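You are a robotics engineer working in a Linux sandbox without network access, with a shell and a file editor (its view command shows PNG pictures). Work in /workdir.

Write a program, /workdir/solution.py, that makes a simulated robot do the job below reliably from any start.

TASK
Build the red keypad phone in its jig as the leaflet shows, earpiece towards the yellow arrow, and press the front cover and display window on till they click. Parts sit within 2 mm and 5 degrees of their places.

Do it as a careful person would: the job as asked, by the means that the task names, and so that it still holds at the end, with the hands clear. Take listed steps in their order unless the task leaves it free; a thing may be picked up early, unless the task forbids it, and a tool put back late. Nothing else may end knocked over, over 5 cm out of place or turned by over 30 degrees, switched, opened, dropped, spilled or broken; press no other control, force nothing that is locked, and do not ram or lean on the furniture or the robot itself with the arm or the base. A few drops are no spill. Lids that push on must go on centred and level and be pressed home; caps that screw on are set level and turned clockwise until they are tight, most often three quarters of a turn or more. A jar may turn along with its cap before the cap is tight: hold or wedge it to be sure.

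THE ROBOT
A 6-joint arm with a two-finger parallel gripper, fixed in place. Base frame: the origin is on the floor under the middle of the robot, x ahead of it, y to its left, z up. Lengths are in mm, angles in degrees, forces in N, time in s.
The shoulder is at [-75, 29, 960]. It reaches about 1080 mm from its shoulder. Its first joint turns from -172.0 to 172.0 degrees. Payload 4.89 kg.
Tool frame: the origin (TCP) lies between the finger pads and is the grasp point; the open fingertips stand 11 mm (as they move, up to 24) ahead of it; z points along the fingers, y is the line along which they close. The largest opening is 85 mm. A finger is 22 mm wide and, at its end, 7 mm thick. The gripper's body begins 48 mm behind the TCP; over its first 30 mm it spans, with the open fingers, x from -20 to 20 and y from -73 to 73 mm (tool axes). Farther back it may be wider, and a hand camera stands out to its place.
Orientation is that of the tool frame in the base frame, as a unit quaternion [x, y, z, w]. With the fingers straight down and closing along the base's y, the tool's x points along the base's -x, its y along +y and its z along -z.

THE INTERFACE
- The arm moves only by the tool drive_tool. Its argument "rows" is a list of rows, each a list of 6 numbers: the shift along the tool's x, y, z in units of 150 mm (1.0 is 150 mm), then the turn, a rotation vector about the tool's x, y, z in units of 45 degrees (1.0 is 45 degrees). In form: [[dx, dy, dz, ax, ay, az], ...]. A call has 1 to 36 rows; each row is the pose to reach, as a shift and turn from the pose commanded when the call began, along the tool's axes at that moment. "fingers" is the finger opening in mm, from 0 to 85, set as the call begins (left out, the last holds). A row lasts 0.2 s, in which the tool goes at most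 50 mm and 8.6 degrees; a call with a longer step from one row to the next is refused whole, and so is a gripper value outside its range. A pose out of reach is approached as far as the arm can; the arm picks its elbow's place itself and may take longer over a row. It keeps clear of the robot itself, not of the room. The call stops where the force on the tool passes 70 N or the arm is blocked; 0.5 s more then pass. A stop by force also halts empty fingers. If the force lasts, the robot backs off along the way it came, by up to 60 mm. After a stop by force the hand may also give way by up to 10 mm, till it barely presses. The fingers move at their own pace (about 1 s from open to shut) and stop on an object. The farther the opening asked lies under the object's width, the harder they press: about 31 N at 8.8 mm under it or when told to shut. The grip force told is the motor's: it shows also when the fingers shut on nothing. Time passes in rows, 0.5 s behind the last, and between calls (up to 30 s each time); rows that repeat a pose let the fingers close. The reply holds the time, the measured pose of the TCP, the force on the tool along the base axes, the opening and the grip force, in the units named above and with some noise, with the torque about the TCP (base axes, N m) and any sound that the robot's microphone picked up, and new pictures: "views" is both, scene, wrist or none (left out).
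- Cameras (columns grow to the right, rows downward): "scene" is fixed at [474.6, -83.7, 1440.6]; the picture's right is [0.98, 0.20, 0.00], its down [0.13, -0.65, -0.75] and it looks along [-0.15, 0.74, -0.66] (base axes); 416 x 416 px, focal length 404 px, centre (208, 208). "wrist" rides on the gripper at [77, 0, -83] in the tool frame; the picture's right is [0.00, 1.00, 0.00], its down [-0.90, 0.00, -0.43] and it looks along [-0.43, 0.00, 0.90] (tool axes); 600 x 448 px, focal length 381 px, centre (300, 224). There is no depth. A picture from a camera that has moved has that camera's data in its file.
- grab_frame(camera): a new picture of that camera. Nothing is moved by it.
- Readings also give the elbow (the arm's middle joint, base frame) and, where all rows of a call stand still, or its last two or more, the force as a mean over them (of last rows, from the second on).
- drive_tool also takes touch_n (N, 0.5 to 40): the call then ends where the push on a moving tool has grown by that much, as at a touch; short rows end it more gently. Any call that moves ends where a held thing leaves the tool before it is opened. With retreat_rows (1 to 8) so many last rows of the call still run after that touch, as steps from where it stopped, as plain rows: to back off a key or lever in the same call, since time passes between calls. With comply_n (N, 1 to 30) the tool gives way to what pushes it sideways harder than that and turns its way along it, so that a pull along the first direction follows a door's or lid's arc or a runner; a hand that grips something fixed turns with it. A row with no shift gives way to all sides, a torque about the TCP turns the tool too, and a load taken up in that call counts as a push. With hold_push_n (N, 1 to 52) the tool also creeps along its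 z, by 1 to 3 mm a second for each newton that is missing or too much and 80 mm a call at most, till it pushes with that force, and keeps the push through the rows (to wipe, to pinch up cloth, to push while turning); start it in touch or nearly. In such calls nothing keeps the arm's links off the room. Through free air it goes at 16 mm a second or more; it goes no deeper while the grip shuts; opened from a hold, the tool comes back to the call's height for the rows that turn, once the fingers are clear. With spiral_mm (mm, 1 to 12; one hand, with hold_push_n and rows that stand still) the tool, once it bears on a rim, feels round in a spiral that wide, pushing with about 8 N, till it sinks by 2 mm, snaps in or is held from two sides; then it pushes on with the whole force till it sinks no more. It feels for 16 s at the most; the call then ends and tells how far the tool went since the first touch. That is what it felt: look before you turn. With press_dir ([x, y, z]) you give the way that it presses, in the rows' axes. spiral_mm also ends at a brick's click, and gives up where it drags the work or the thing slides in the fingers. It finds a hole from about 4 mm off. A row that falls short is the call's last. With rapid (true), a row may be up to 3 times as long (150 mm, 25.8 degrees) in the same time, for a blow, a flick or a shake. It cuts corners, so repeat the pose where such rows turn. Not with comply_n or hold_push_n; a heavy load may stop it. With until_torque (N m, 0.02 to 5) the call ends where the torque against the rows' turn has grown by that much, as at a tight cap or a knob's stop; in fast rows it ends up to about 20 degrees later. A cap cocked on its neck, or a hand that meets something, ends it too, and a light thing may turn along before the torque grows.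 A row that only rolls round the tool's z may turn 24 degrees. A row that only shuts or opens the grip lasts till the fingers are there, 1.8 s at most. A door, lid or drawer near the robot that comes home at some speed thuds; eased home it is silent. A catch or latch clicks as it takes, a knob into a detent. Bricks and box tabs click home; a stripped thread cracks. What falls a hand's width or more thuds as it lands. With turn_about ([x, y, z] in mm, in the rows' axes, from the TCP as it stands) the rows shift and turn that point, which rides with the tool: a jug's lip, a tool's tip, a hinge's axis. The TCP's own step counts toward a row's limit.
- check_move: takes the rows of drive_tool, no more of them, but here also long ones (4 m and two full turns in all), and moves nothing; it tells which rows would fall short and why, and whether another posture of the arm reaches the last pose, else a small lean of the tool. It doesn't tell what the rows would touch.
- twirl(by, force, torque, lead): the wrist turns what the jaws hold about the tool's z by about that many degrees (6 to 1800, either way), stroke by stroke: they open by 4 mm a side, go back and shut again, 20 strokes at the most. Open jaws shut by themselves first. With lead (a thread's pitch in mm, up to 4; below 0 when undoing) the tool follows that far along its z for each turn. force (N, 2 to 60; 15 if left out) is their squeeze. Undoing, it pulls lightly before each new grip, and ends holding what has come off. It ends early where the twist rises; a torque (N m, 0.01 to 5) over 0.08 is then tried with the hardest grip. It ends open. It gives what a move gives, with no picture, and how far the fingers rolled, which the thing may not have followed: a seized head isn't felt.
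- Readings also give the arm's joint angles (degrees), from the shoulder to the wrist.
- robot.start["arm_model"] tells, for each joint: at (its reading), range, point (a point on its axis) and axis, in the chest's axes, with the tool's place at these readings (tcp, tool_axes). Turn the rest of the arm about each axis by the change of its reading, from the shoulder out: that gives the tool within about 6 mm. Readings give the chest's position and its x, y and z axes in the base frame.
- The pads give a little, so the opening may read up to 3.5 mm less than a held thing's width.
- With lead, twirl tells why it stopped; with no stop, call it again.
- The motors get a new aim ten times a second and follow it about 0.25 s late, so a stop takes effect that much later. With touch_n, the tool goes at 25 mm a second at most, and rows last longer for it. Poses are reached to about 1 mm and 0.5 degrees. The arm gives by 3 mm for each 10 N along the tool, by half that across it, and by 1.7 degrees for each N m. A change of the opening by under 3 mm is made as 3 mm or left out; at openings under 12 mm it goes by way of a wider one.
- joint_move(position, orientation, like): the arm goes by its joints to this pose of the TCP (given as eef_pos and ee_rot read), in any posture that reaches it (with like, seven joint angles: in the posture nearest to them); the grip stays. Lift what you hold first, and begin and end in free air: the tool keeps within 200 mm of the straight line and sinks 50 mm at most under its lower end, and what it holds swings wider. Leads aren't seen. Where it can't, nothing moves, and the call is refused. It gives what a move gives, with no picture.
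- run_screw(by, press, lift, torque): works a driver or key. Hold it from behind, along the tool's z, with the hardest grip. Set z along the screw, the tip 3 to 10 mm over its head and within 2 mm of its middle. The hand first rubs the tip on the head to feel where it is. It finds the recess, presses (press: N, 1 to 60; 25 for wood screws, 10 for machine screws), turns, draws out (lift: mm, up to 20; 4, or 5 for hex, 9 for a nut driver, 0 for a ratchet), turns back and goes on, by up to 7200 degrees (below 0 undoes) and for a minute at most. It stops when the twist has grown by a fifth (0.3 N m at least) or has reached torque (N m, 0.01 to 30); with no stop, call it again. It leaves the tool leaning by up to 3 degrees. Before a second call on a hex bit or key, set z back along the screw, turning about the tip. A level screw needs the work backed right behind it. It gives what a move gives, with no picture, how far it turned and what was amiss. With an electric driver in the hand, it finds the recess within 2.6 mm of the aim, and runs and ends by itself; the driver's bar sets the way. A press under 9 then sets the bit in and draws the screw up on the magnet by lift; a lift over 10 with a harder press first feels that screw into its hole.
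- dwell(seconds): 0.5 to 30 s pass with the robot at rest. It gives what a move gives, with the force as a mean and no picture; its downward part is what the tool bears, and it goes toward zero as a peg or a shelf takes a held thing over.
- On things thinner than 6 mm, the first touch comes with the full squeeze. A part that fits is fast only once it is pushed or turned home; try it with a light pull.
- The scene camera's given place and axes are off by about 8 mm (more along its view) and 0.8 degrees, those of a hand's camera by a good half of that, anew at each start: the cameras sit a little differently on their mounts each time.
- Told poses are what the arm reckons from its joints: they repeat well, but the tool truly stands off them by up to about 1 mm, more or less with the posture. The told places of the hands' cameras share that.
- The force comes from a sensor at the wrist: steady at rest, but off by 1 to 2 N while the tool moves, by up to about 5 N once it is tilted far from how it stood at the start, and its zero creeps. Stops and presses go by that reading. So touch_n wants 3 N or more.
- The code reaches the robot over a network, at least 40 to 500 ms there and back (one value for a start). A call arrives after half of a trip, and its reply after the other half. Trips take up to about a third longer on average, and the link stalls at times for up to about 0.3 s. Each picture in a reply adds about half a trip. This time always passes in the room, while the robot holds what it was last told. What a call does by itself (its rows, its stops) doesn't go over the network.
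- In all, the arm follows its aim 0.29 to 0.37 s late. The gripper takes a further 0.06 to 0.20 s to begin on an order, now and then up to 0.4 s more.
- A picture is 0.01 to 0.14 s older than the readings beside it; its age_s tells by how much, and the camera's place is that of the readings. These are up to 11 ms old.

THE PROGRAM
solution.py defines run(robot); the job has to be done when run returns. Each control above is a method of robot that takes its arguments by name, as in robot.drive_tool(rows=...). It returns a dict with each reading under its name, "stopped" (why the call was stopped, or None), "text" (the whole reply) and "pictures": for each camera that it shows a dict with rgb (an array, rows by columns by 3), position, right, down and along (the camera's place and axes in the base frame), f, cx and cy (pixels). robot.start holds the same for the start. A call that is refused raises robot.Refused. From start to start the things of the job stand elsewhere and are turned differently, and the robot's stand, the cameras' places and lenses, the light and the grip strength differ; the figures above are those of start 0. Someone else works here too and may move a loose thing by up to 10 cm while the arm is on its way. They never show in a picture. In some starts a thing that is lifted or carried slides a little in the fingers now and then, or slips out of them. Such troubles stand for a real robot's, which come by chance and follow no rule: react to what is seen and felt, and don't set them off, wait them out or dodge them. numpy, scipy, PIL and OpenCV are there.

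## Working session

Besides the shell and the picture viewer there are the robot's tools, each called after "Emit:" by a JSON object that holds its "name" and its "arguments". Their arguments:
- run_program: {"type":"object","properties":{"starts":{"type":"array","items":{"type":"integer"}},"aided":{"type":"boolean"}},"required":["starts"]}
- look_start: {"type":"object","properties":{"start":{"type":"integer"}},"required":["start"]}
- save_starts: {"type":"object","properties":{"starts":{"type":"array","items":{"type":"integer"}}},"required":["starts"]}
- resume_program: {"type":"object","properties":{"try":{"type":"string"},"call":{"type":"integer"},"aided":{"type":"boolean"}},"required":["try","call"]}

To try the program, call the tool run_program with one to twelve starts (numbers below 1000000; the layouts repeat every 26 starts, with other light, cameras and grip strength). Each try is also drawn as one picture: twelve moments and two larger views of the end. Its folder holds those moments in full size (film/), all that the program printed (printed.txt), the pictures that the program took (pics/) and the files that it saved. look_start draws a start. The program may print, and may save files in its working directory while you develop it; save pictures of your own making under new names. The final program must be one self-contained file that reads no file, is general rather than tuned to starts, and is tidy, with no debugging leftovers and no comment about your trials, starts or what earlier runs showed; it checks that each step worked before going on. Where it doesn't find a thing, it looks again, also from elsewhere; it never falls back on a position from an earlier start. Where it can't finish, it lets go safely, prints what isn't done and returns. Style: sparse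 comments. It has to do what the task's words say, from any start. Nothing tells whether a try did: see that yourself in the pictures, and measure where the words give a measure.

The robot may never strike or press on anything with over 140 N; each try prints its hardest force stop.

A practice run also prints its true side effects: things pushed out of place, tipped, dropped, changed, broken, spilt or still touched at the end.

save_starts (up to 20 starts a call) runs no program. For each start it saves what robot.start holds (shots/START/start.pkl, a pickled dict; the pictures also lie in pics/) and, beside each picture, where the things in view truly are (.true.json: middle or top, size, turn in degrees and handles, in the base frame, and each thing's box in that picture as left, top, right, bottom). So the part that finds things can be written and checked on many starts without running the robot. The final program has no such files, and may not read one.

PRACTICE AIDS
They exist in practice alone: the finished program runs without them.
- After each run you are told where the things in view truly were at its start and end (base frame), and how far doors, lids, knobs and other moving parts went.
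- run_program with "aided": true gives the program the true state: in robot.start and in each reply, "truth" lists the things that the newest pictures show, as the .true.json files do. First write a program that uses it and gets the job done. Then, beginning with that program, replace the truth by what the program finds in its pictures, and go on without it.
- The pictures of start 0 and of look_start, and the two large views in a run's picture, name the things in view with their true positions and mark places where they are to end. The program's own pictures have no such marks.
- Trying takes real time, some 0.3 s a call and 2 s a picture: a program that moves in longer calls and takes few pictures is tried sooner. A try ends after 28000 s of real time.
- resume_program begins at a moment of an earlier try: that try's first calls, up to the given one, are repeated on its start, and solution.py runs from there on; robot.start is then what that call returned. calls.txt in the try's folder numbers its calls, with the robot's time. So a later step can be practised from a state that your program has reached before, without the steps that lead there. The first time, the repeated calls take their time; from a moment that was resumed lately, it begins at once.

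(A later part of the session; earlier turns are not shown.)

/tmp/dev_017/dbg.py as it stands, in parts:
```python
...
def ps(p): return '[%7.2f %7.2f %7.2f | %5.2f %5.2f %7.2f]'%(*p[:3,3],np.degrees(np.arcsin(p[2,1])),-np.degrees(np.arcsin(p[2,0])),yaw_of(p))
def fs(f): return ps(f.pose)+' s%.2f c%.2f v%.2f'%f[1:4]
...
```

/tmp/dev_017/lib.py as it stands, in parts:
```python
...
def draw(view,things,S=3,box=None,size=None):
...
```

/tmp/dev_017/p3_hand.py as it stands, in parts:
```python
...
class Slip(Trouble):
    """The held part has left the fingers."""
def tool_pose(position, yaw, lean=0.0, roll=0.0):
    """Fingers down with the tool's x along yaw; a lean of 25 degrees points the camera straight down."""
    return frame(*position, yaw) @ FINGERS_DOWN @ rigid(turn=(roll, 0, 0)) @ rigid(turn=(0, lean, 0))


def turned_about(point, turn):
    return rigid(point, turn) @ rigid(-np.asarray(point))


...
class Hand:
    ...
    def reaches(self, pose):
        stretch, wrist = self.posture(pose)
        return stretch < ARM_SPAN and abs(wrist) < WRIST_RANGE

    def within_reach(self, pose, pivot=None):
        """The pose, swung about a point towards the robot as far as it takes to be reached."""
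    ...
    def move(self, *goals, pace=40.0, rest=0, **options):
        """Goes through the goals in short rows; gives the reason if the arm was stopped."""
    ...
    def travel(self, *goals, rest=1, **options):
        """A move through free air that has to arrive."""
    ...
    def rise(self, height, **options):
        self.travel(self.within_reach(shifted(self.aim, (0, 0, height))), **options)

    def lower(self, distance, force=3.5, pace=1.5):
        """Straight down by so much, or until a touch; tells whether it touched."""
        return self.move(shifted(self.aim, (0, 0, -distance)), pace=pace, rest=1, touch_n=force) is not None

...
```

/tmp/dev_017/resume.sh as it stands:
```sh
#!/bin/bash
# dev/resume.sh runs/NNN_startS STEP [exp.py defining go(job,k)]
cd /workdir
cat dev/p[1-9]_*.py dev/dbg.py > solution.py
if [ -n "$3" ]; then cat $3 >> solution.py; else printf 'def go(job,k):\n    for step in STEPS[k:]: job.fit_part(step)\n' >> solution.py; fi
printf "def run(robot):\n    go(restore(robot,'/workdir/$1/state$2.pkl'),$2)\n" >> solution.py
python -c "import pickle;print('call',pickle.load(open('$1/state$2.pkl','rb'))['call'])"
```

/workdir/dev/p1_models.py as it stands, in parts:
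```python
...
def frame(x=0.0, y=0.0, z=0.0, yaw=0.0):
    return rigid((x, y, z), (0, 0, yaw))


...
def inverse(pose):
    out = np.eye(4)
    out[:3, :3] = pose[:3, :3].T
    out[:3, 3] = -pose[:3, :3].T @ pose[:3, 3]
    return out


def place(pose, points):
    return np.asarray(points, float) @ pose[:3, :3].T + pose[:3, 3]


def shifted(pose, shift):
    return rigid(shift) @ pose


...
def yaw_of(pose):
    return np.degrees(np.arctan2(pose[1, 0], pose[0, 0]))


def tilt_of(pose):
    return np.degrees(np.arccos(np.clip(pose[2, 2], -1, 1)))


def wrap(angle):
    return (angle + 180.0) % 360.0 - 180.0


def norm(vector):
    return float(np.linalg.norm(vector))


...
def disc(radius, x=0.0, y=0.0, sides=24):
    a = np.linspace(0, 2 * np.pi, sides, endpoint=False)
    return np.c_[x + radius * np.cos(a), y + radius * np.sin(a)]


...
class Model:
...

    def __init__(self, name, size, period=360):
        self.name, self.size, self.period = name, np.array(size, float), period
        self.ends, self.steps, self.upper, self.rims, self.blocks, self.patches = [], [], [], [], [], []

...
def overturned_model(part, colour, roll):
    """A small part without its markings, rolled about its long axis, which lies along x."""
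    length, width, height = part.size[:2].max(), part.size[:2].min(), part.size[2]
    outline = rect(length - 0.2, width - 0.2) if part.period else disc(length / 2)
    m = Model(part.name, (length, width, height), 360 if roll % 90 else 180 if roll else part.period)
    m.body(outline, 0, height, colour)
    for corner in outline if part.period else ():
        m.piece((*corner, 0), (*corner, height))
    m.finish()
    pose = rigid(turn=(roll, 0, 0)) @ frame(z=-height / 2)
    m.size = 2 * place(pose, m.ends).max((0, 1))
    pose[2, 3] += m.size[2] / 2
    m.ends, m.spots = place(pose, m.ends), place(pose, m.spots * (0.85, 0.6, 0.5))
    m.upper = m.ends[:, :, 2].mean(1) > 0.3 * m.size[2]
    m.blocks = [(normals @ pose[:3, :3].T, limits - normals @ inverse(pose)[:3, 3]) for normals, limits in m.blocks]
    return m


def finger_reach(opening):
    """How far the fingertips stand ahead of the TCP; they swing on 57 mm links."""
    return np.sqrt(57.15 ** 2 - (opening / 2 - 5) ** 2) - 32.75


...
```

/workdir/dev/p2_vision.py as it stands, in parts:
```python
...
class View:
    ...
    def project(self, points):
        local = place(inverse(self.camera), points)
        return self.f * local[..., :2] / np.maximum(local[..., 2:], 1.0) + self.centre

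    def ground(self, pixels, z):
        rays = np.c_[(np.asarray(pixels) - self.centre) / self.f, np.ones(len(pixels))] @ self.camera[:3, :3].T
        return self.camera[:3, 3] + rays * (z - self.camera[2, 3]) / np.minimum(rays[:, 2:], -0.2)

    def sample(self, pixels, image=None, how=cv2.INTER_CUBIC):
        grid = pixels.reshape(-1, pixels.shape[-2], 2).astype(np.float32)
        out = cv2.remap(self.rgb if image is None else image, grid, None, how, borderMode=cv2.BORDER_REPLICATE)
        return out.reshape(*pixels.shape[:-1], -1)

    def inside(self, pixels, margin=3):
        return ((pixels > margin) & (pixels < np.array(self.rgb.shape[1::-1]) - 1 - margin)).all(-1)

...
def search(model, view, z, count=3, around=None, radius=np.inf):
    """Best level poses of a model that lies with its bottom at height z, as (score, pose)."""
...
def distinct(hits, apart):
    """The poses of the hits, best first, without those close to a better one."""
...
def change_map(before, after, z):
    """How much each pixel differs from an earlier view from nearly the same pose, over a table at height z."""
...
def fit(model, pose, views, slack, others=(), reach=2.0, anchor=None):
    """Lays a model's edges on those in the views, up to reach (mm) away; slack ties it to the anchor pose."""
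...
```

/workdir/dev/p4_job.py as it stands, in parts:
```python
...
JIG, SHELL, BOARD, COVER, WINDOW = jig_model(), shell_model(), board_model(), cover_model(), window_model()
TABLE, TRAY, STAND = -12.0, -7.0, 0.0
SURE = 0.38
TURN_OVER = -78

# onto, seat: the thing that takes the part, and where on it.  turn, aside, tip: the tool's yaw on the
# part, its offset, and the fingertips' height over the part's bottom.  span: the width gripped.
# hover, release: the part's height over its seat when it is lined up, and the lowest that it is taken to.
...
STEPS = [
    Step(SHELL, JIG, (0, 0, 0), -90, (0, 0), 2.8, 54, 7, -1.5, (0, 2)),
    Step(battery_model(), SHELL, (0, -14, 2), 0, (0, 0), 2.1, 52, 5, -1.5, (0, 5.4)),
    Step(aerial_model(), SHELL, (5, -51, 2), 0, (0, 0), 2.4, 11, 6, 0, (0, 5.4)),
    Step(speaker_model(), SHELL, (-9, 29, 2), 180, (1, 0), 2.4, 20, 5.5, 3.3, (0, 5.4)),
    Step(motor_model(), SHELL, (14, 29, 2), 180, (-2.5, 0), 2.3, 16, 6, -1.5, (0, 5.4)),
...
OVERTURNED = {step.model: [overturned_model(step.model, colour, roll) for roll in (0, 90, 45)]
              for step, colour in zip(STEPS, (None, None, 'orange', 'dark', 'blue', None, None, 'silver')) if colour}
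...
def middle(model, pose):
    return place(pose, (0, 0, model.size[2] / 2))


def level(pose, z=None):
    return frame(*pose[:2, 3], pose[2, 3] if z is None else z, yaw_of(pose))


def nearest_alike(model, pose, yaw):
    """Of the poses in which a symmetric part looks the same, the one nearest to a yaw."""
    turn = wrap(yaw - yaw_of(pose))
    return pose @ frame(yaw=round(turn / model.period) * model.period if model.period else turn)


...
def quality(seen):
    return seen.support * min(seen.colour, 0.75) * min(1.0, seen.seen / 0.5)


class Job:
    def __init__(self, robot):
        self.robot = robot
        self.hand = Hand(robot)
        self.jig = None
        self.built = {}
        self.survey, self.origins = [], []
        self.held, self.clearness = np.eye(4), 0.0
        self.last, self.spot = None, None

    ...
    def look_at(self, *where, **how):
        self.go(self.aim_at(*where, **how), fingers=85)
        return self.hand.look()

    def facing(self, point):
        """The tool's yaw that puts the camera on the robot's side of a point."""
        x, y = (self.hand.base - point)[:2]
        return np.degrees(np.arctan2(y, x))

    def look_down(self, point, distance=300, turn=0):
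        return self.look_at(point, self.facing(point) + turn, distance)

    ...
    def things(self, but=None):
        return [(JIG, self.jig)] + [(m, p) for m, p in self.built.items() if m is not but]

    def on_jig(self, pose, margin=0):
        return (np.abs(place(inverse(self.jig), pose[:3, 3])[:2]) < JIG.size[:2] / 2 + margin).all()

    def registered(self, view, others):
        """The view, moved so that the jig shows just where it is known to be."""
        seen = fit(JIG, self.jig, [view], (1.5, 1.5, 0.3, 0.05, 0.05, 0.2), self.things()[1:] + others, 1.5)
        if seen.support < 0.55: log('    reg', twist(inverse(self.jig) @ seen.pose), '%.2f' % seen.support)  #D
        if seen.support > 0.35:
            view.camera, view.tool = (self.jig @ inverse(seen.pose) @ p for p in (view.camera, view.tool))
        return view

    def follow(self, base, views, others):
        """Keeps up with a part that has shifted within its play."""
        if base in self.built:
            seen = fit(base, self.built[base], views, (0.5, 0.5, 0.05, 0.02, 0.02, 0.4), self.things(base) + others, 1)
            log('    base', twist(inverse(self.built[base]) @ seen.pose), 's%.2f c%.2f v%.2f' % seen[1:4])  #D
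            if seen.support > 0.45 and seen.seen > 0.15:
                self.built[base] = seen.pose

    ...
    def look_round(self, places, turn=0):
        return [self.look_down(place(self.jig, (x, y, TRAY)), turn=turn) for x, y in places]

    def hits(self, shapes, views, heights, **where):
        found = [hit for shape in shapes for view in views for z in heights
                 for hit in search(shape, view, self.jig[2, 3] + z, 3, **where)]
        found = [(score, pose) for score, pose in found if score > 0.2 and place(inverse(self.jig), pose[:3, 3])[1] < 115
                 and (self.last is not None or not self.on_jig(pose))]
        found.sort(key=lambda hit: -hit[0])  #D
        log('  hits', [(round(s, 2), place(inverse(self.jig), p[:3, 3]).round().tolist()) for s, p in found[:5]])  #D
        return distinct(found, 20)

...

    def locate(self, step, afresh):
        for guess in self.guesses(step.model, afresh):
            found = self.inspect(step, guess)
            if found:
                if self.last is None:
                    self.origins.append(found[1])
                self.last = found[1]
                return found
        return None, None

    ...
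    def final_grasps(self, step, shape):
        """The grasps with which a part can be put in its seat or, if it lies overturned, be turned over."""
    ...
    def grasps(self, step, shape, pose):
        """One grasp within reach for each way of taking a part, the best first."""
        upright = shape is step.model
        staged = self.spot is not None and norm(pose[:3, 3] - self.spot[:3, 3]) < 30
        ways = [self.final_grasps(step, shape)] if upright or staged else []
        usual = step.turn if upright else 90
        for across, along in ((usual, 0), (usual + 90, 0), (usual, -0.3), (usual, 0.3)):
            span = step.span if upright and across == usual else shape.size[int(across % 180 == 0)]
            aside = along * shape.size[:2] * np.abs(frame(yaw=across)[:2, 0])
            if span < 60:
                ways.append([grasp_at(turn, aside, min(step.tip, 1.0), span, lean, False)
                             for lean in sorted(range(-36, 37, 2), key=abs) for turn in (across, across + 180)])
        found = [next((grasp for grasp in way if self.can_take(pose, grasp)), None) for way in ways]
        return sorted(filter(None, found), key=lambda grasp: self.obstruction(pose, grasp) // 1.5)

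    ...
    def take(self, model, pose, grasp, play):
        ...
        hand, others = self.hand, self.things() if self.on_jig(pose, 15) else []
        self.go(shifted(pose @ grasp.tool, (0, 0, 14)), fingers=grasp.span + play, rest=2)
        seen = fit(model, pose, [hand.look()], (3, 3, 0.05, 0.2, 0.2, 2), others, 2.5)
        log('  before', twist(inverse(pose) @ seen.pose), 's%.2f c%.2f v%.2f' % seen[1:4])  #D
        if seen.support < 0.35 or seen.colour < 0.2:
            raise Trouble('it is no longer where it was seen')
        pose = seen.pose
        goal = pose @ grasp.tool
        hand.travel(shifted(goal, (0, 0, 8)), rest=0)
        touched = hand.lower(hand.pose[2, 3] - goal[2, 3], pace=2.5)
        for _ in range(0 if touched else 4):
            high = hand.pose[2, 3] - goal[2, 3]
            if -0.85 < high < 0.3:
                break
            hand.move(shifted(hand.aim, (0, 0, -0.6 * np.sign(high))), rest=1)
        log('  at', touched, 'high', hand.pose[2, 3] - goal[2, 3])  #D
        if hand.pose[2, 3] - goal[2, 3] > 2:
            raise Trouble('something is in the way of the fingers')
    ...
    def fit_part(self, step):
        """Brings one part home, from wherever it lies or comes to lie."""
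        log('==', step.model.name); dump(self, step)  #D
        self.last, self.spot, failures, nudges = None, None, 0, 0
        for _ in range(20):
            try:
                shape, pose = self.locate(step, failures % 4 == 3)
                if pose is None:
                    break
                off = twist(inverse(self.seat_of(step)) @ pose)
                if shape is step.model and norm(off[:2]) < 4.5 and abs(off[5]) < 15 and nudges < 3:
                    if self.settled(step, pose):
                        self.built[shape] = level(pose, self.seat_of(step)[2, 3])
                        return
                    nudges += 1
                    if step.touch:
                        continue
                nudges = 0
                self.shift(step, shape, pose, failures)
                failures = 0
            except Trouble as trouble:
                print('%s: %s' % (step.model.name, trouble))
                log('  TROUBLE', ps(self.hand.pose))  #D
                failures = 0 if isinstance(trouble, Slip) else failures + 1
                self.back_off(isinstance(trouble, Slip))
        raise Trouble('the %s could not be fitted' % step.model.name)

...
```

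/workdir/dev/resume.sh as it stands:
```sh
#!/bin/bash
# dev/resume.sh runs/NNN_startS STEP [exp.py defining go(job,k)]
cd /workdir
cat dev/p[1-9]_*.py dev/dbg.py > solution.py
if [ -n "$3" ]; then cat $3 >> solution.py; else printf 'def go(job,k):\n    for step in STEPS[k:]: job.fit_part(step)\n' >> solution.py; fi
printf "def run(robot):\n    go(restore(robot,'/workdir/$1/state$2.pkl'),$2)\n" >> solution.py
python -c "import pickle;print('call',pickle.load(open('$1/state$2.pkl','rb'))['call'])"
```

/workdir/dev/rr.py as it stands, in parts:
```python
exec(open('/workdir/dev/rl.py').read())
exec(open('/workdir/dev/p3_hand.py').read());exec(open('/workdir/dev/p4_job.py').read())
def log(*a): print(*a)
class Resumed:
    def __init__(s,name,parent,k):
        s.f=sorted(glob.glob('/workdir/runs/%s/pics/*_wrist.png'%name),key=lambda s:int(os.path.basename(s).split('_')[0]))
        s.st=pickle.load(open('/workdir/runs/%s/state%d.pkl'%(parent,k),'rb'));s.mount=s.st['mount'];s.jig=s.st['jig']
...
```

View /tmp/a.png

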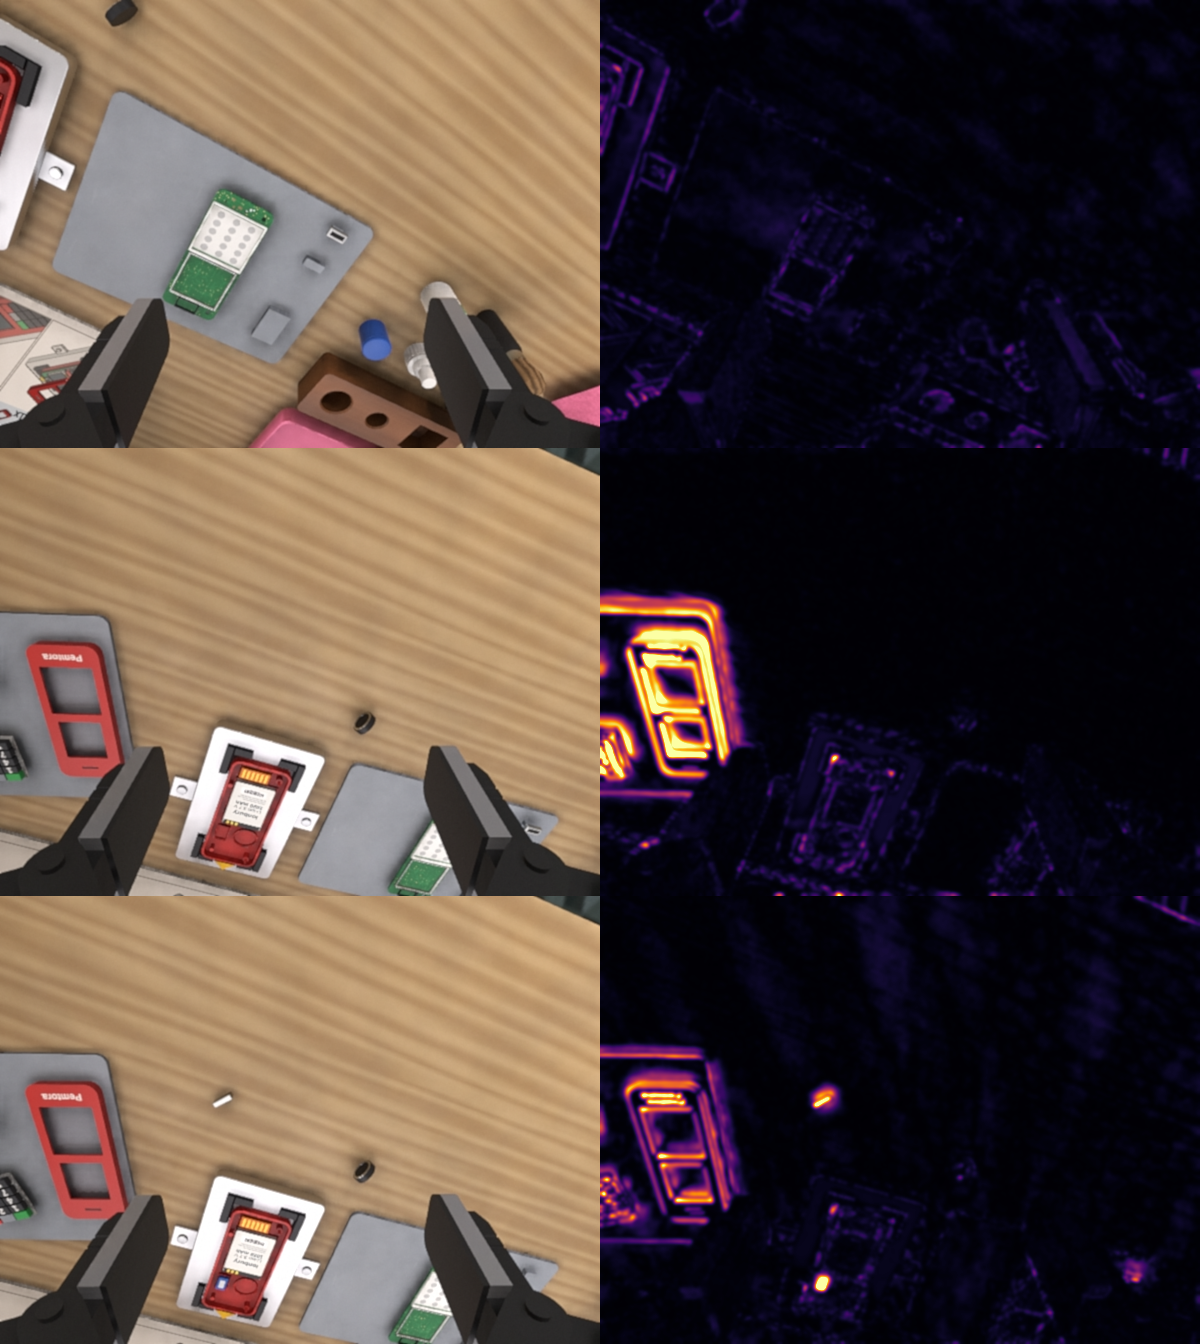

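```bash
cd /workdir; python - <<'E'
p='dev/p4_job.py';s=open(p).read()
a=s.index("    def hits(self, shapes");b=s.index("    def locate(self")
new='''    def on_table(self, pose):
        """Whether a pose lies in the work area before the leaflet."""
        x, y, _ = place(inverse(self.jig), pose[:3, 3])
        return abs(x) < 480 and -360 < y < 115

    def vacated(self, pose, within):
        return any(norm(pose[:2, 3] - origin[:2, 3]) < within for origin in self.origins)

    def hits(self, model, views, heights=(TABLE, STAND), **where):
        found = [(score, pose) for view in views for z in heights
                 for score, pose in search(model, view, self.jig[2, 3] + z, 3, **where)
                 if score > 0.2 and self.on_table(pose) and (self.last is not None or not self.on_jig(pose))]
        found.sort(key=lambda hit: -hit[0])  #D
        log('  hits', [(round(s, 2), place(inverse(self.jig), p[:3, 3]).round().tolist()) for s, p in found[:5]])  #D
        return distinct(found, 20)

    def traces(self):
        """The places where the table has changed since the part was first looked for."""
        self.changes = [(view, change_map(old, view, self.jig[2, 3] + TRAY))
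                        for old, view in zip(self.before, self.survey)]
        found = []
        for view, change in self.changes:
            smooth = cv2.GaussianBlur(change, (0, 0), 3)
            peaks = np.argwhere((smooth == cv2.dilate(smooth, np.ones((15, 15)))) & (smooth > 1))[:, ::-1]
            found += [(smooth[y, x], frame(*view.ground([(x, y)], self.jig[2, 3])[0], yaw_of(self.jig)))
                      for x, y in peaks[view.inside(peaks, 6)]]
        log('  traces', [(round(float(s), 1), place(inverse(self.jig), p[:3, 3]).round().tolist()) for s, p in sorted(found, key=lambda h: -h[0])[:6]])  #D
        return list(filter(self.on_table, distinct(found, 20)))

    def guesses(self, model, afresh):
        """Places to look for a part: where it was, then near there, then all over the table."""
        if afresh or not self.survey:
            self.survey = self.look_round(USUAL_VIEWS)
        known = [] if self.last is None else [self.last]
        if afresh or not known:
            found = self.hits(model, self.survey, (TABLE, TRAY) if model in (SHELL, COVER) else (STAND,))
            known = [pose for pose in found if not self.vacated(pose, 15)][:1] + known
        yield from known
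        for pose in known:
            yield from self.hits(model, [self.look_down(pose[:3, 3], 290)], around=pose[:3, 3], radius=160)[:3]
        self.survey = self.look_round(USUAL_VIEWS)
        yield from self.traces()[:5]
        yield from self.hits(model, self.survey)[:4]
        yield from self.hits(model, self.look_round(WIDER_VIEWS, 25))[:5]

    def is_new(self, shape, pose):
        """Whether a plain shape lies where the part was set down, or where something other than its stand is new."""
        if self.staged(pose):
            return True
        if self.vacated(pose, 5) and pose[2, 3] < self.jig[2, 3] + STAND - 1.5:
            return False
        return any(view.sample(view.project(place(pose, shape.spots))[None], change).mean() > 1.3
                   for view, change in self.changes)

    def staged(self, pose):
        return self.spot is not None and norm(pose[:3, 3] - self.spot[:3, 3]) < 35

    def merit(self, shape, seen):
        if seen.support < 0.4 or seen.colour < 0.4:
            return min(quality(seen), 0.2)
        if shape.roll is None:
            return quality(seen)
        doubt = 0.03 + 0.003 * tilt_of(seen.pose) + 0.001 * (shape.roll % 90)
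        return quality(seen) - doubt if self.is_new(shape, seen.pose) else 0.0

    def best_fit(self, shape, guess, views, others):
        """The shape's best fit near a guess, with its merit."""
        def laid(pose):
            slack = (30, 30, 4, 6, 6, 30) if shape.roll is None else (30, 30, 2, 1, 1, 30)
            seen = fit(shape, pose, views, slack, others, 3 + shape.size.max() / 30)
            return self.merit(shape, seen), seen.pose

        def best(fits):
            return max(fits, key=lambda scored: scored[0])

        heights = self.jig[2, 3] + np.array((TABLE, TRAY, STAND) + ((5, 10, 16) if others else ()))
        fits = [laid(guess)]
        for z in sorted(heights, key=lambda z: abs(z - guess[2, 3])):
            fits += [laid(pose) for _, pose in search(shape, views[0], z, 1 + 2 * (shape.roll is not None),
                                                      guess[:3, 3], 30)]
            if best(fits)[0] > SURE:
                break
        else:
            start = best(fits)[1]
            fits += [laid(start @ turned_about(middle(shape, np.eye(4)), (*tilt, 0)))
                     for tilt in np.r_[disc(12, sides=4), disc(24, sides=8)]]
        pose = best(fits)[1]
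        return best(fits + [laid(pose), laid(pose @ frame(yaw=shape.period / 2))])

    def inspect(self, step, guess):
        """The shape that the part shows and its pose, from two close views of a place; None if it is not there."""
        model, others = step.model, []
        guess = nearest_alike(model, guess, yaw_of(self.jig))
        near = self.on_jig(guess, 15)
        yaw = yaw_of(self.jig) - 90 if near else yaw_of(guess) + step.turn
        if abs(wrap(yaw - self.facing(guess[:3, 3]))) > 100:
            yaw += 180
        distance = max(160 + 0.3 * model.size.max(), 0 if near else 188 + self.jig[2, 3] - guess[2, 3])
        views = [self.look_at(middle(model, guess), yaw, distance, aside=aside) for aside in (-42, 42)]
        if near:
            views = [self.registered(view, [(model, guess)]) for view in views]
            self.follow(step.onto, views, [(model, guess)])
            others = self.things()
        fits = {model: self.best_fit(model, guess, views, others)}
        if fits[model][0] < SURE and (self.changes or self.staged(guess)):
            fits.update({shape: self.best_fit(shape, guess, views, others) for shape in OVERTURNED.get(model, ())})
        shape = max(fits, key=lambda shape: fits[shape][0])
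        merit, pose = fits[shape]
        log('  inspect', ps(pose), 'q%.2f' % merit, place(inverse(self.jig), pose[:3, 3]), shape.roll, np.array([m for m, _ in fits.values()]))  #D
        if merit < 0.25:
            return None
        z = min(self.jig[2, 3] + np.array([TABLE, TRAY, STAND]), key=lambda z: abs(z - pose[2, 3]))
        if not near and abs(z - pose[2, 3]) < 1.2 and np.radians(tilt_of(pose)) * shape.size[:2].min() < 1.2:
            pose = fit(shape, level(pose, 0.6 * z + 0.4 * pose[2, 3]), views, (3, 3, 0.02, 0.05, 0.05, 3), reach=1).pose
        return shape, nearest_alike(shape, pose, yaw_of(self.jig if shape is model or self.spot is None else self.spot))

'''
s=s[:a]+new+s[b:]
s=s.replace("TURN_OVER = -78\n","""TURN_OVER = -78
USUAL_VIEWS = ((-240, -60), (0, -150), (230, -60))
WIDER_VIEWS = ((330, -20), (250, -190), (80, -250), (0, 0), (-130, -250), (-320, -190), (-330, -20))
""")
s=s.replace("        self.survey, self.origins = [], []\n","        self.survey, self.before, self.changes, self.origins = [], [], [], []\n")
s=s.replace("""        staged = self.spot is not None and norm(pose[:3, 3] - self.spot[:3, 3]) < 30
        ways = [self.final_grasps(step, shape)] if upright or staged else []""","""        ways = [self.final_grasps(step, shape)] if upright or self.staged(pose) else []""")
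s=s.replace("""        self.last, self.spot, failures, nudges = None, None, 0, 0
""","""        self.last, self.spot, self.before, self.changes = None, None, [], []
        if step.model in OVERTURNED:
            self.before = self.survey = self.look_round(USUAL_VIEWS)
        failures = nudges = 0
""")
s=s.replace("""        hand.travel(shifted(goal, (0, 0, 8)), rest=0)
        touched = hand.lower(hand.pose[2, 3] - goal[2, 3], pace=2.5)""","""        hand.travel(shifted(goal, (0, 0, 12)), rest=0)
        touched = hand.lower(hand.pose[2, 3] - goal[2, 3], pace=2.5)""")
open(p,'w').write(s)
p='dev/p1_models.py';s=open(p).read()
s=s.replace("""    def __init__(self, name, size, period=360):
        self.name, self.size, self.period = name, np.array(size, float), period
""","""    def __init__(self, name, size, period=360, roll=None):
        self.name, self.size, self.period, self.roll = name, np.array(size, float), period, roll
""")
s=s.replace("360 if roll % 90 else 180 if roll else part.period)","360 if roll % 90 else 180 if roll else part.period, roll)")
open(p,'w').write(s)
E
cat > /tmp/t.py <<'E'
exec(open('/workdir/dev/rr.py').read())
r=Resumed('019_start14','017_start14',2)
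def job():
    j=Job.__new__(Job);j.jig=r.jig;j.built={s.model:r.st['built'][s.model.name] for s in STEPS if s.model.name in r.st['built']}
    j.before=j.changes=[];j.origins=[];j.spot=None;j.last=None
    class H: base=np.array([60,0,0.])
    j.hand=H
    return j
def insp(j,k,p,at):
    vs=iter([r.view(p-1),r.view(p)]);j.look_at=lambda *a,**k:next(vs)
    t=time.time();o=j.inspect(STEPS[k],r.jig@frame(*at));print('  ->',o and o[0].roll,'%.1fs'%(time.time()-t))
    return o
j=job();ims=[]
for k,p,at in ((2,11,(-50,-139,-12)),(2,15,(-50,-139,-12)),(3,41,(-50,-140,-12)),(3,45,(-66,-131,-12)),(4,144,(0,-165,-12)),(4,148,(0,-165,-12)),(7,174,(0,-165,-12))):
    j.spot=r.jig@frame(*at);o=insp(j,k,p,at)
    if o:
        f=fit(o[0],o[1],[r.view(p-1),r.view(p)],(1,1,.1,.1,.1,1),reach=1);print('     ',fs(f))
        ims+=[draw(r.view(q),[o],6,10,260) for q in (p-1,p)]
while len(ims)%4: ims.append(ims[-1]*0)
cv2.imwrite('/tmp/a.png',np.vstack([np.hstack(ims[i:i+4]) for i in range(0,len(ims),4)])[...,::-1])
E
python /tmp/t.py
```

```text
  inspect [ 333.49  673.76  740.17 | -0.07 -0.11   19.71] q0.42 [ -50.11 -137.96  -11.88] 90 [0.1  0.2  0.42 0.2 ]
  -> 90 5.2s
      [ 333.48  673.76  740.16 | -0.00 -0.00   19.71] s0.66 c0.69 v0.91
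  inspect [ 332.70  675.16  739.28 |  0.40 -0.14   16.17] q0.44 [ -51.66 -137.53  -12.77] 0 [0.2  0.44 0.24 0.21]
  -> 0 5.8s
      [ 332.50  675.02  739.77 |  0.00 -0.00   16.15] s0.66 c0.70 v0.97
  inspect [ 327.42  689.90  739.55 |  0.13  0.05    0.00] q0.47 [ -65.83 -130.86  -12.51] 0 [0.07 0.47 0.2  0.34]
  -> 0 5.4s
      [ 327.55  689.73  739.90 |  0.00  0.00  -45.07] s0.66 c0.98 v1.00
  inspect [ 328.58  697.58  738.01 | 11.80  0.87   15.69] q0.21 [ -70.44 -124.62  -14.07] 90 [0.08 0.18 0.21 0.19]
  -> None 6.0s
  inspect [ 350.60  623.36  739.09 |  0.60 -0.28    5.64] q0.44 [  -2.34 -161.43  -12.9 ] 90 [0.13 0.28 0.44 0.2 ]
  -> 90 5.1s
      [ 350.29  623.23  739.69 |  0.00 -0.00    5.97] s0.60 c0.94 v0.89
  inspect [ 351.40  623.78  739.71 |  0.12  0.22    6.34] q0.43 [  -2.08 -160.57  -12.28] 0 [0.06 0.43 0.26 0.2 ]
  -> 0 4.8s
      [ 351.31  623.77  739.97 |  0.00  0.00    6.27] s0.60 c0.94 v0.96
  inspect [ 350.71  624.20  740.08 | 11.25  0.42    4.98] q0.38 [  -2.86 -160.77  -11.92] 90 [0.06 0.27 0.38 0.33]
  -> 90 5.7s
      [ 350.81  622.59  740.11 |  0.00  0.00    5.28] s0.63 c0.51 v0.92
```

View /tmp/a.png

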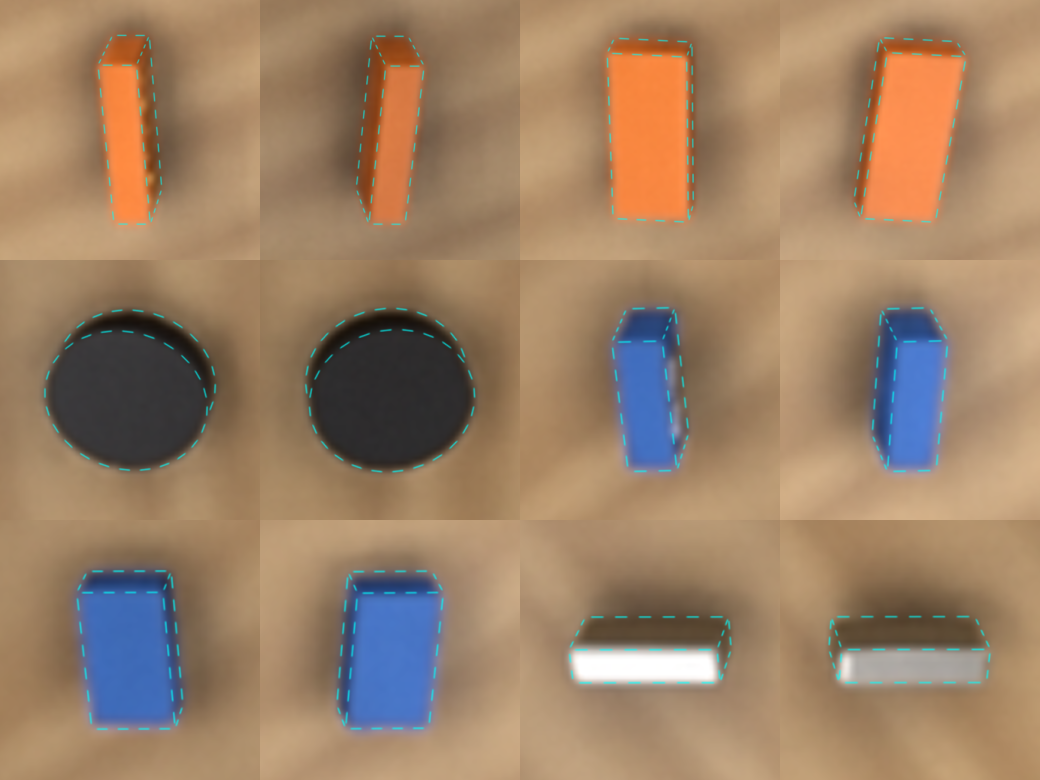

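```bash
cd /workdir; python - <<'E'
p='dev/p1_models.py';s=open(p).read()
a=s.index("    m.ends, m.spots = place(pose, m.ends)");b=s.index("def finger_reach")
s=s[:a]+'''    m.ends, m.spots = place(pose, m.ends), place(pose, m.spots * (0.8, 0.6, 0.5))
    m.upper = m.ends[:, :, 2].mean(1) > 0.6 * m.size[2]
    normals, limits = m.blocks[0]
    normals, limits = normals @ pose[:3, :3].T, limits - normals @ inverse(pose)[:3, 3]
    m.blocks, up = [(normals, limits)], normals[:, 2] > 0.01
    m.spots[:, 2] += ((limits[up] - m.spots @ normals[up].T) / normals[up, 2]).min(1)
    return m


'''+s[b:]
open(p,'w').write(s)
E
python /tmp/t.py
```

```text
  inspect [ 333.51  673.76  740.17 | -0.10 -0.18   19.72] q0.43 [ -50.1  -137.95  -11.88] 90 [0.1  0.2  0.43 0.2 ]
  -> 90 4.5s
      [ 333.48  673.76  740.16 | -0.00 -0.00   19.71] s0.66 c0.70 v0.93
  inspect [ 332.70  675.16  739.28 |  0.40 -0.14   16.17] q0.44 [ -51.66 -137.53  -12.77] 0 [0.2  0.44 0.2  0.21]
  -> 0 4.7s
      [ 332.50  675.02  739.77 |  0.00 -0.00   16.15] s0.66 c0.70 v0.97
  inspect [ 327.42  689.90  739.55 |  0.13  0.05    0.00] q0.47 [ -65.83 -130.86  -12.51] 0 [0.07 0.47 0.15 0.34]
  -> 0 3.6s
      [ 327.55  689.73  739.90 |  0.00  0.00  -45.07] s0.66 c0.98 v1.00
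  inspect [ 328.60  693.41  738.82 |  1.47 -0.06   19.89] q0.42 [ -67.47 -127.54  -13.25] 90 [0.08 0.19 0.42 0.2 ]
  -> 90 4.2s
      [ 328.60  693.39  738.82 |  1.48 -0.06   19.95] s0.60 c0.96 v0.97
  inspect [ 350.60  623.36  739.08 |  0.60 -0.28    5.64] q0.44 [  -2.34 -161.43  -12.91] 90 [0.13 0.25 0.44 0.2 ]
  -> 90 4.7s
      [ 350.29  623.23  739.69 |  0.00 -0.00    6.00] s0.60 c0.95 v0.92
  inspect [ 351.40  623.78  739.71 |  0.12  0.22    6.34] q0.43 [  -2.08 -160.57  -12.28] 0 [0.06 0.43 0.26 0.2 ]
  -> 0 3.7s
      [ 351.31  623.77  739.97 |  0.00  0.00    6.27] s0.60 c0.95 v0.96
  inspect [ 350.80  622.83  739.65 |  0.01  0.17    5.41] q0.44 [  -1.83 -161.67  -12.34] 90 [0.06 0.27 0.44 0.2 ]
  -> 90 3.0s
      [ 350.82  622.68  739.95 |  0.00  0.00    5.33] s0.63 c0.99 v0.95
```

View /tmp/a.png

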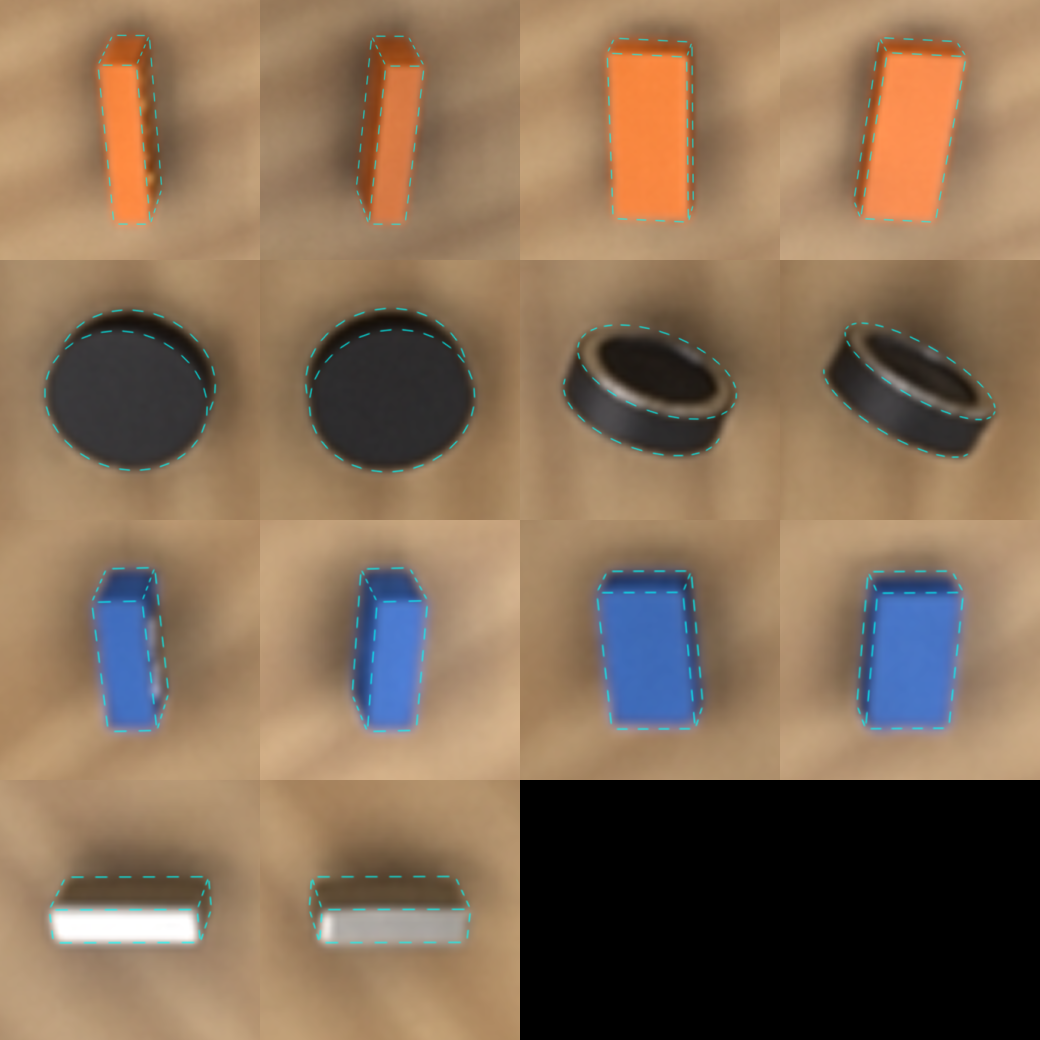

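```bash
cd /workdir; sed -i 's/if not near and abs(z - pose\[2, 3\]) < 1.2 and/if not near and abs(z - pose[2, 3]) < 1.6 and/' dev/p4_job.py
cat > dev/x4.py <<'E'
_put = Job.put_in
def put(self, step):
    if not DROPS.get(step.model.name): return _put(self, step)
    x, y, z, lean = DROPS[step.model.name].pop(0)
    hand = self.hand
    at = place(self.jig, (x, y, z))
    tool = tool_pose((0, 0, 0), yaw_of(self.jig) + (140 if lean > 0 else -90), lean)
    tool = shifted(tool, at - (tool @ self.held)[:3, 3])
    log('  DROP', x, y, z, lean, hand.reaches(tool))
    hand.rise(30)
    self.go(hand.within_reach(tool, at))
    hand.holding = False
    hand.move(hand.aim, rest=1, fingers=hand.opening + 8)
    raise Slip('dropped on purpose')
Job.put_in = put
def go(job,k):
    for step in STEPS[k:LAST]: job.fit_part(step)
E
cp dev/x4.py /tmp/x.py; cat >> /tmp/x.py <<'E'
DROPS={'aerial block':[(-120,-30,25,60)],'loudspeaker':[(5,-15,28,70)],'shaker motor':[(0,35,28,65)],'earpiece':[(0,25,30,65)]}
LAST=8
E
dev/resume.sh runs/017_start14 2 /tmp/x.py
cat > dev/ev2.sh <<'E'
#!/bin/bash
grep -vE "twin|  base|  held|  at False|  down|press " $1/printed.txt | sed 's/  */ /g; s/\[ /[/g' | cut -c1-150
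E
chmod +x dev/ev2.sh
```

```text
call 123
```

Emit:
{"name": "resume_program", "arguments": {"try": "017_start14", "call": 123}}

```text
start 14: the program crashed; ended at 1244 s after 384 calls; force stops 0; side effects: none; picture: runs/020_start14/film.png
truly, at the start (base frame, mm): red back shell middle [111.0, 741.0, 746.0], turned -137.0 degrees; small white battery middle [301.0, 954.0, 755.0], turned -43.0 degrees; round loudspeaker middle [661.0, 510.0, 755.0], turned -27.0 degrees; blue shaker motor middle [638.0, 466.0, 755.0], turned -27.0 degrees; long green circuit board middle [327.0, 874.0, 754.0], turned -43.0 degrees; small display middle [582.0, 506.0, 754.0], turned -27.0 degrees; rubber key mat middle [620.0, 580.0, 756.0], turned -27.0 degrees; red front cover middle [530.0, 578.0, 749.0], turned -27.0 degrees; display window middle [693.0, 561.0, 754.0], turned -27.0 degrees
truly, at the end (base frame, mm): red back shell middle [467.0, 736.0, 758.0], turned -45.0 degrees; small white battery middle [457.0, 726.0, 757.0], turned -45.0 degrees; round loudspeaker middle [442.0, 793.0, 748.0], turned 104.0 degrees; orange aerial block middle [434.0, 696.0, 757.0], turned 135.0 degrees; blue shaker motor middle [638.0, 466.0, 755.0], turned -27.0 degrees; long green circuit board middle [327.0, 874.0, 754.0], turned -43.0 degrees; small display middle [582.0, 506.0, 754.0], turned -27.0 degrees; rubber key mat middle [620.0, 580.0, 756.0], turned -27.0 degrees; red front cover middle [530.0, 578.0, 749.0], turned -27.0 degrees; display window middle [693.0, 561.0, 754.0], turned -27.0 degrees; left phone parts board middle [332.0, 870.0, 746.0], turned -43.0 degrees; keypad phone leaflet middle [638.0, 875.0, 873.0], turned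 -48.0 degrees; right phone parts board middle [596.0, 549.0, 746.0], turned -27.0 degrees
438.20  796.60  770.60 | -0.07  3.49  -44.20]
c342 p121     base [-0.    0.    0.01  0.   -0.    0.01] s0.62 c0.69 v0.79
c342 p121   inspect [ 442.79  795.27  739.38 | -5.45 10.54 -147.40] q0.35 [-58.95  25.24 -12.84] 45 [0.07 0.2  0.13 0.35]
c344 p122   spot [ -50. -140.  -12.    0.    0.   65.] 0.01
c346 p123   before [ 0.24 -0.16  0.   -0.04 -0.   -0.07] s0.57 c0.87 v1.00
c348 p123   at True high 7.39
loudspeaker: something is in the way of the fingers
c348 p123   TROUBLE [ 436.80  795.70  771.90 | -10.55  5.54  -56.17]
c354 p125     base [-0.   -0.01 -0.    0.   -0.   -0.02] s0.62 c0.67 v0.77
c354 p125   inspect [ 441.45  794.07  739.21 | -3.87 -0.14 -134.54] q0.36 [-59.05  23.44 -13.02] 45 [0.07 0.2  0.16 0.36]
c356 p126   spot [ -50. -140.  -12.    0.    0.   65.] 0.01
c358 p127   before [ 0.26 -0.15 -0.   -0.05 -0.   -0.09] s0.60 c0.79 v1.00
c360 p127   at True high 12.56
loudspeaker: something is in the way of the fingers
c360 p127   TROUBLE [ 442.40  793.10  776.90 |  0.20  4.13  -44.57]
c368 p130   hits [(0.41, [210.0, -16.0, 0.0]), (0.35, [216.0, 5.0, 0.0]), (0.35, [-61.0, 20.0, -0.0]), (0.34, [204.0, 2.0, 0.0]), (0.31, [-55.0, 6.0, -0.0])]
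c372 p132   inspect [ 602.62  571.45  754.06 | -0.28 -0.28  -45.07] q0.20 [212.38 -19.66   2.08] 0 [0.14 0.2  0.2  0.2 ]
c376 p134     base [ 0.01  0.02 -0.01  0.01 -0.    0.01] s0.62 c0.73 v0.78
c376 p134   inspect [ 441.44  794.02  739.26 | -3.83 -0.14 -134.38] q0.37 [-59.02  23.4  -12.96] 45 [0.07 0.2  0.17 0.37]
c378 p135   spot [ -50. -140.  -12.    0.    0.   65.] 0.01
c380 p136   before [ 0.26 -0.5  -0.   -0.05 -0.   -0.32] s0.59 c0.80 v1.00
c382 p136   at True high 11.98
loudspeaker: something is in the way of the fingers
c382 p136   TROUBLE [ 442.30  792.90  776.40 | -0.02  3.85  -44.92]
Traceback (most recent call last):
  File "solution.py", line 1437, in run
    go(restore(robot,'/workdir/runs/017_start14/state2.pkl'),2)
    ~~^^^^^^^^^^^^^^^^^^^^^^^^^^^^^^^^^^^^^^^^^^^^^^^^^^^^^^^^^
  File "solution.py", line 1433, in go
    for step in STEPS[k:LAST]: job.fit_part(step)
                               ~~~~~~~~~~~~^^^^^^
  File "solution.py", line 1348, in fit_part
    raise Trouble('the %s could not be fitted' % step.model.name)
<run_path>.Trouble: the loudspeaker could not be fitted
```

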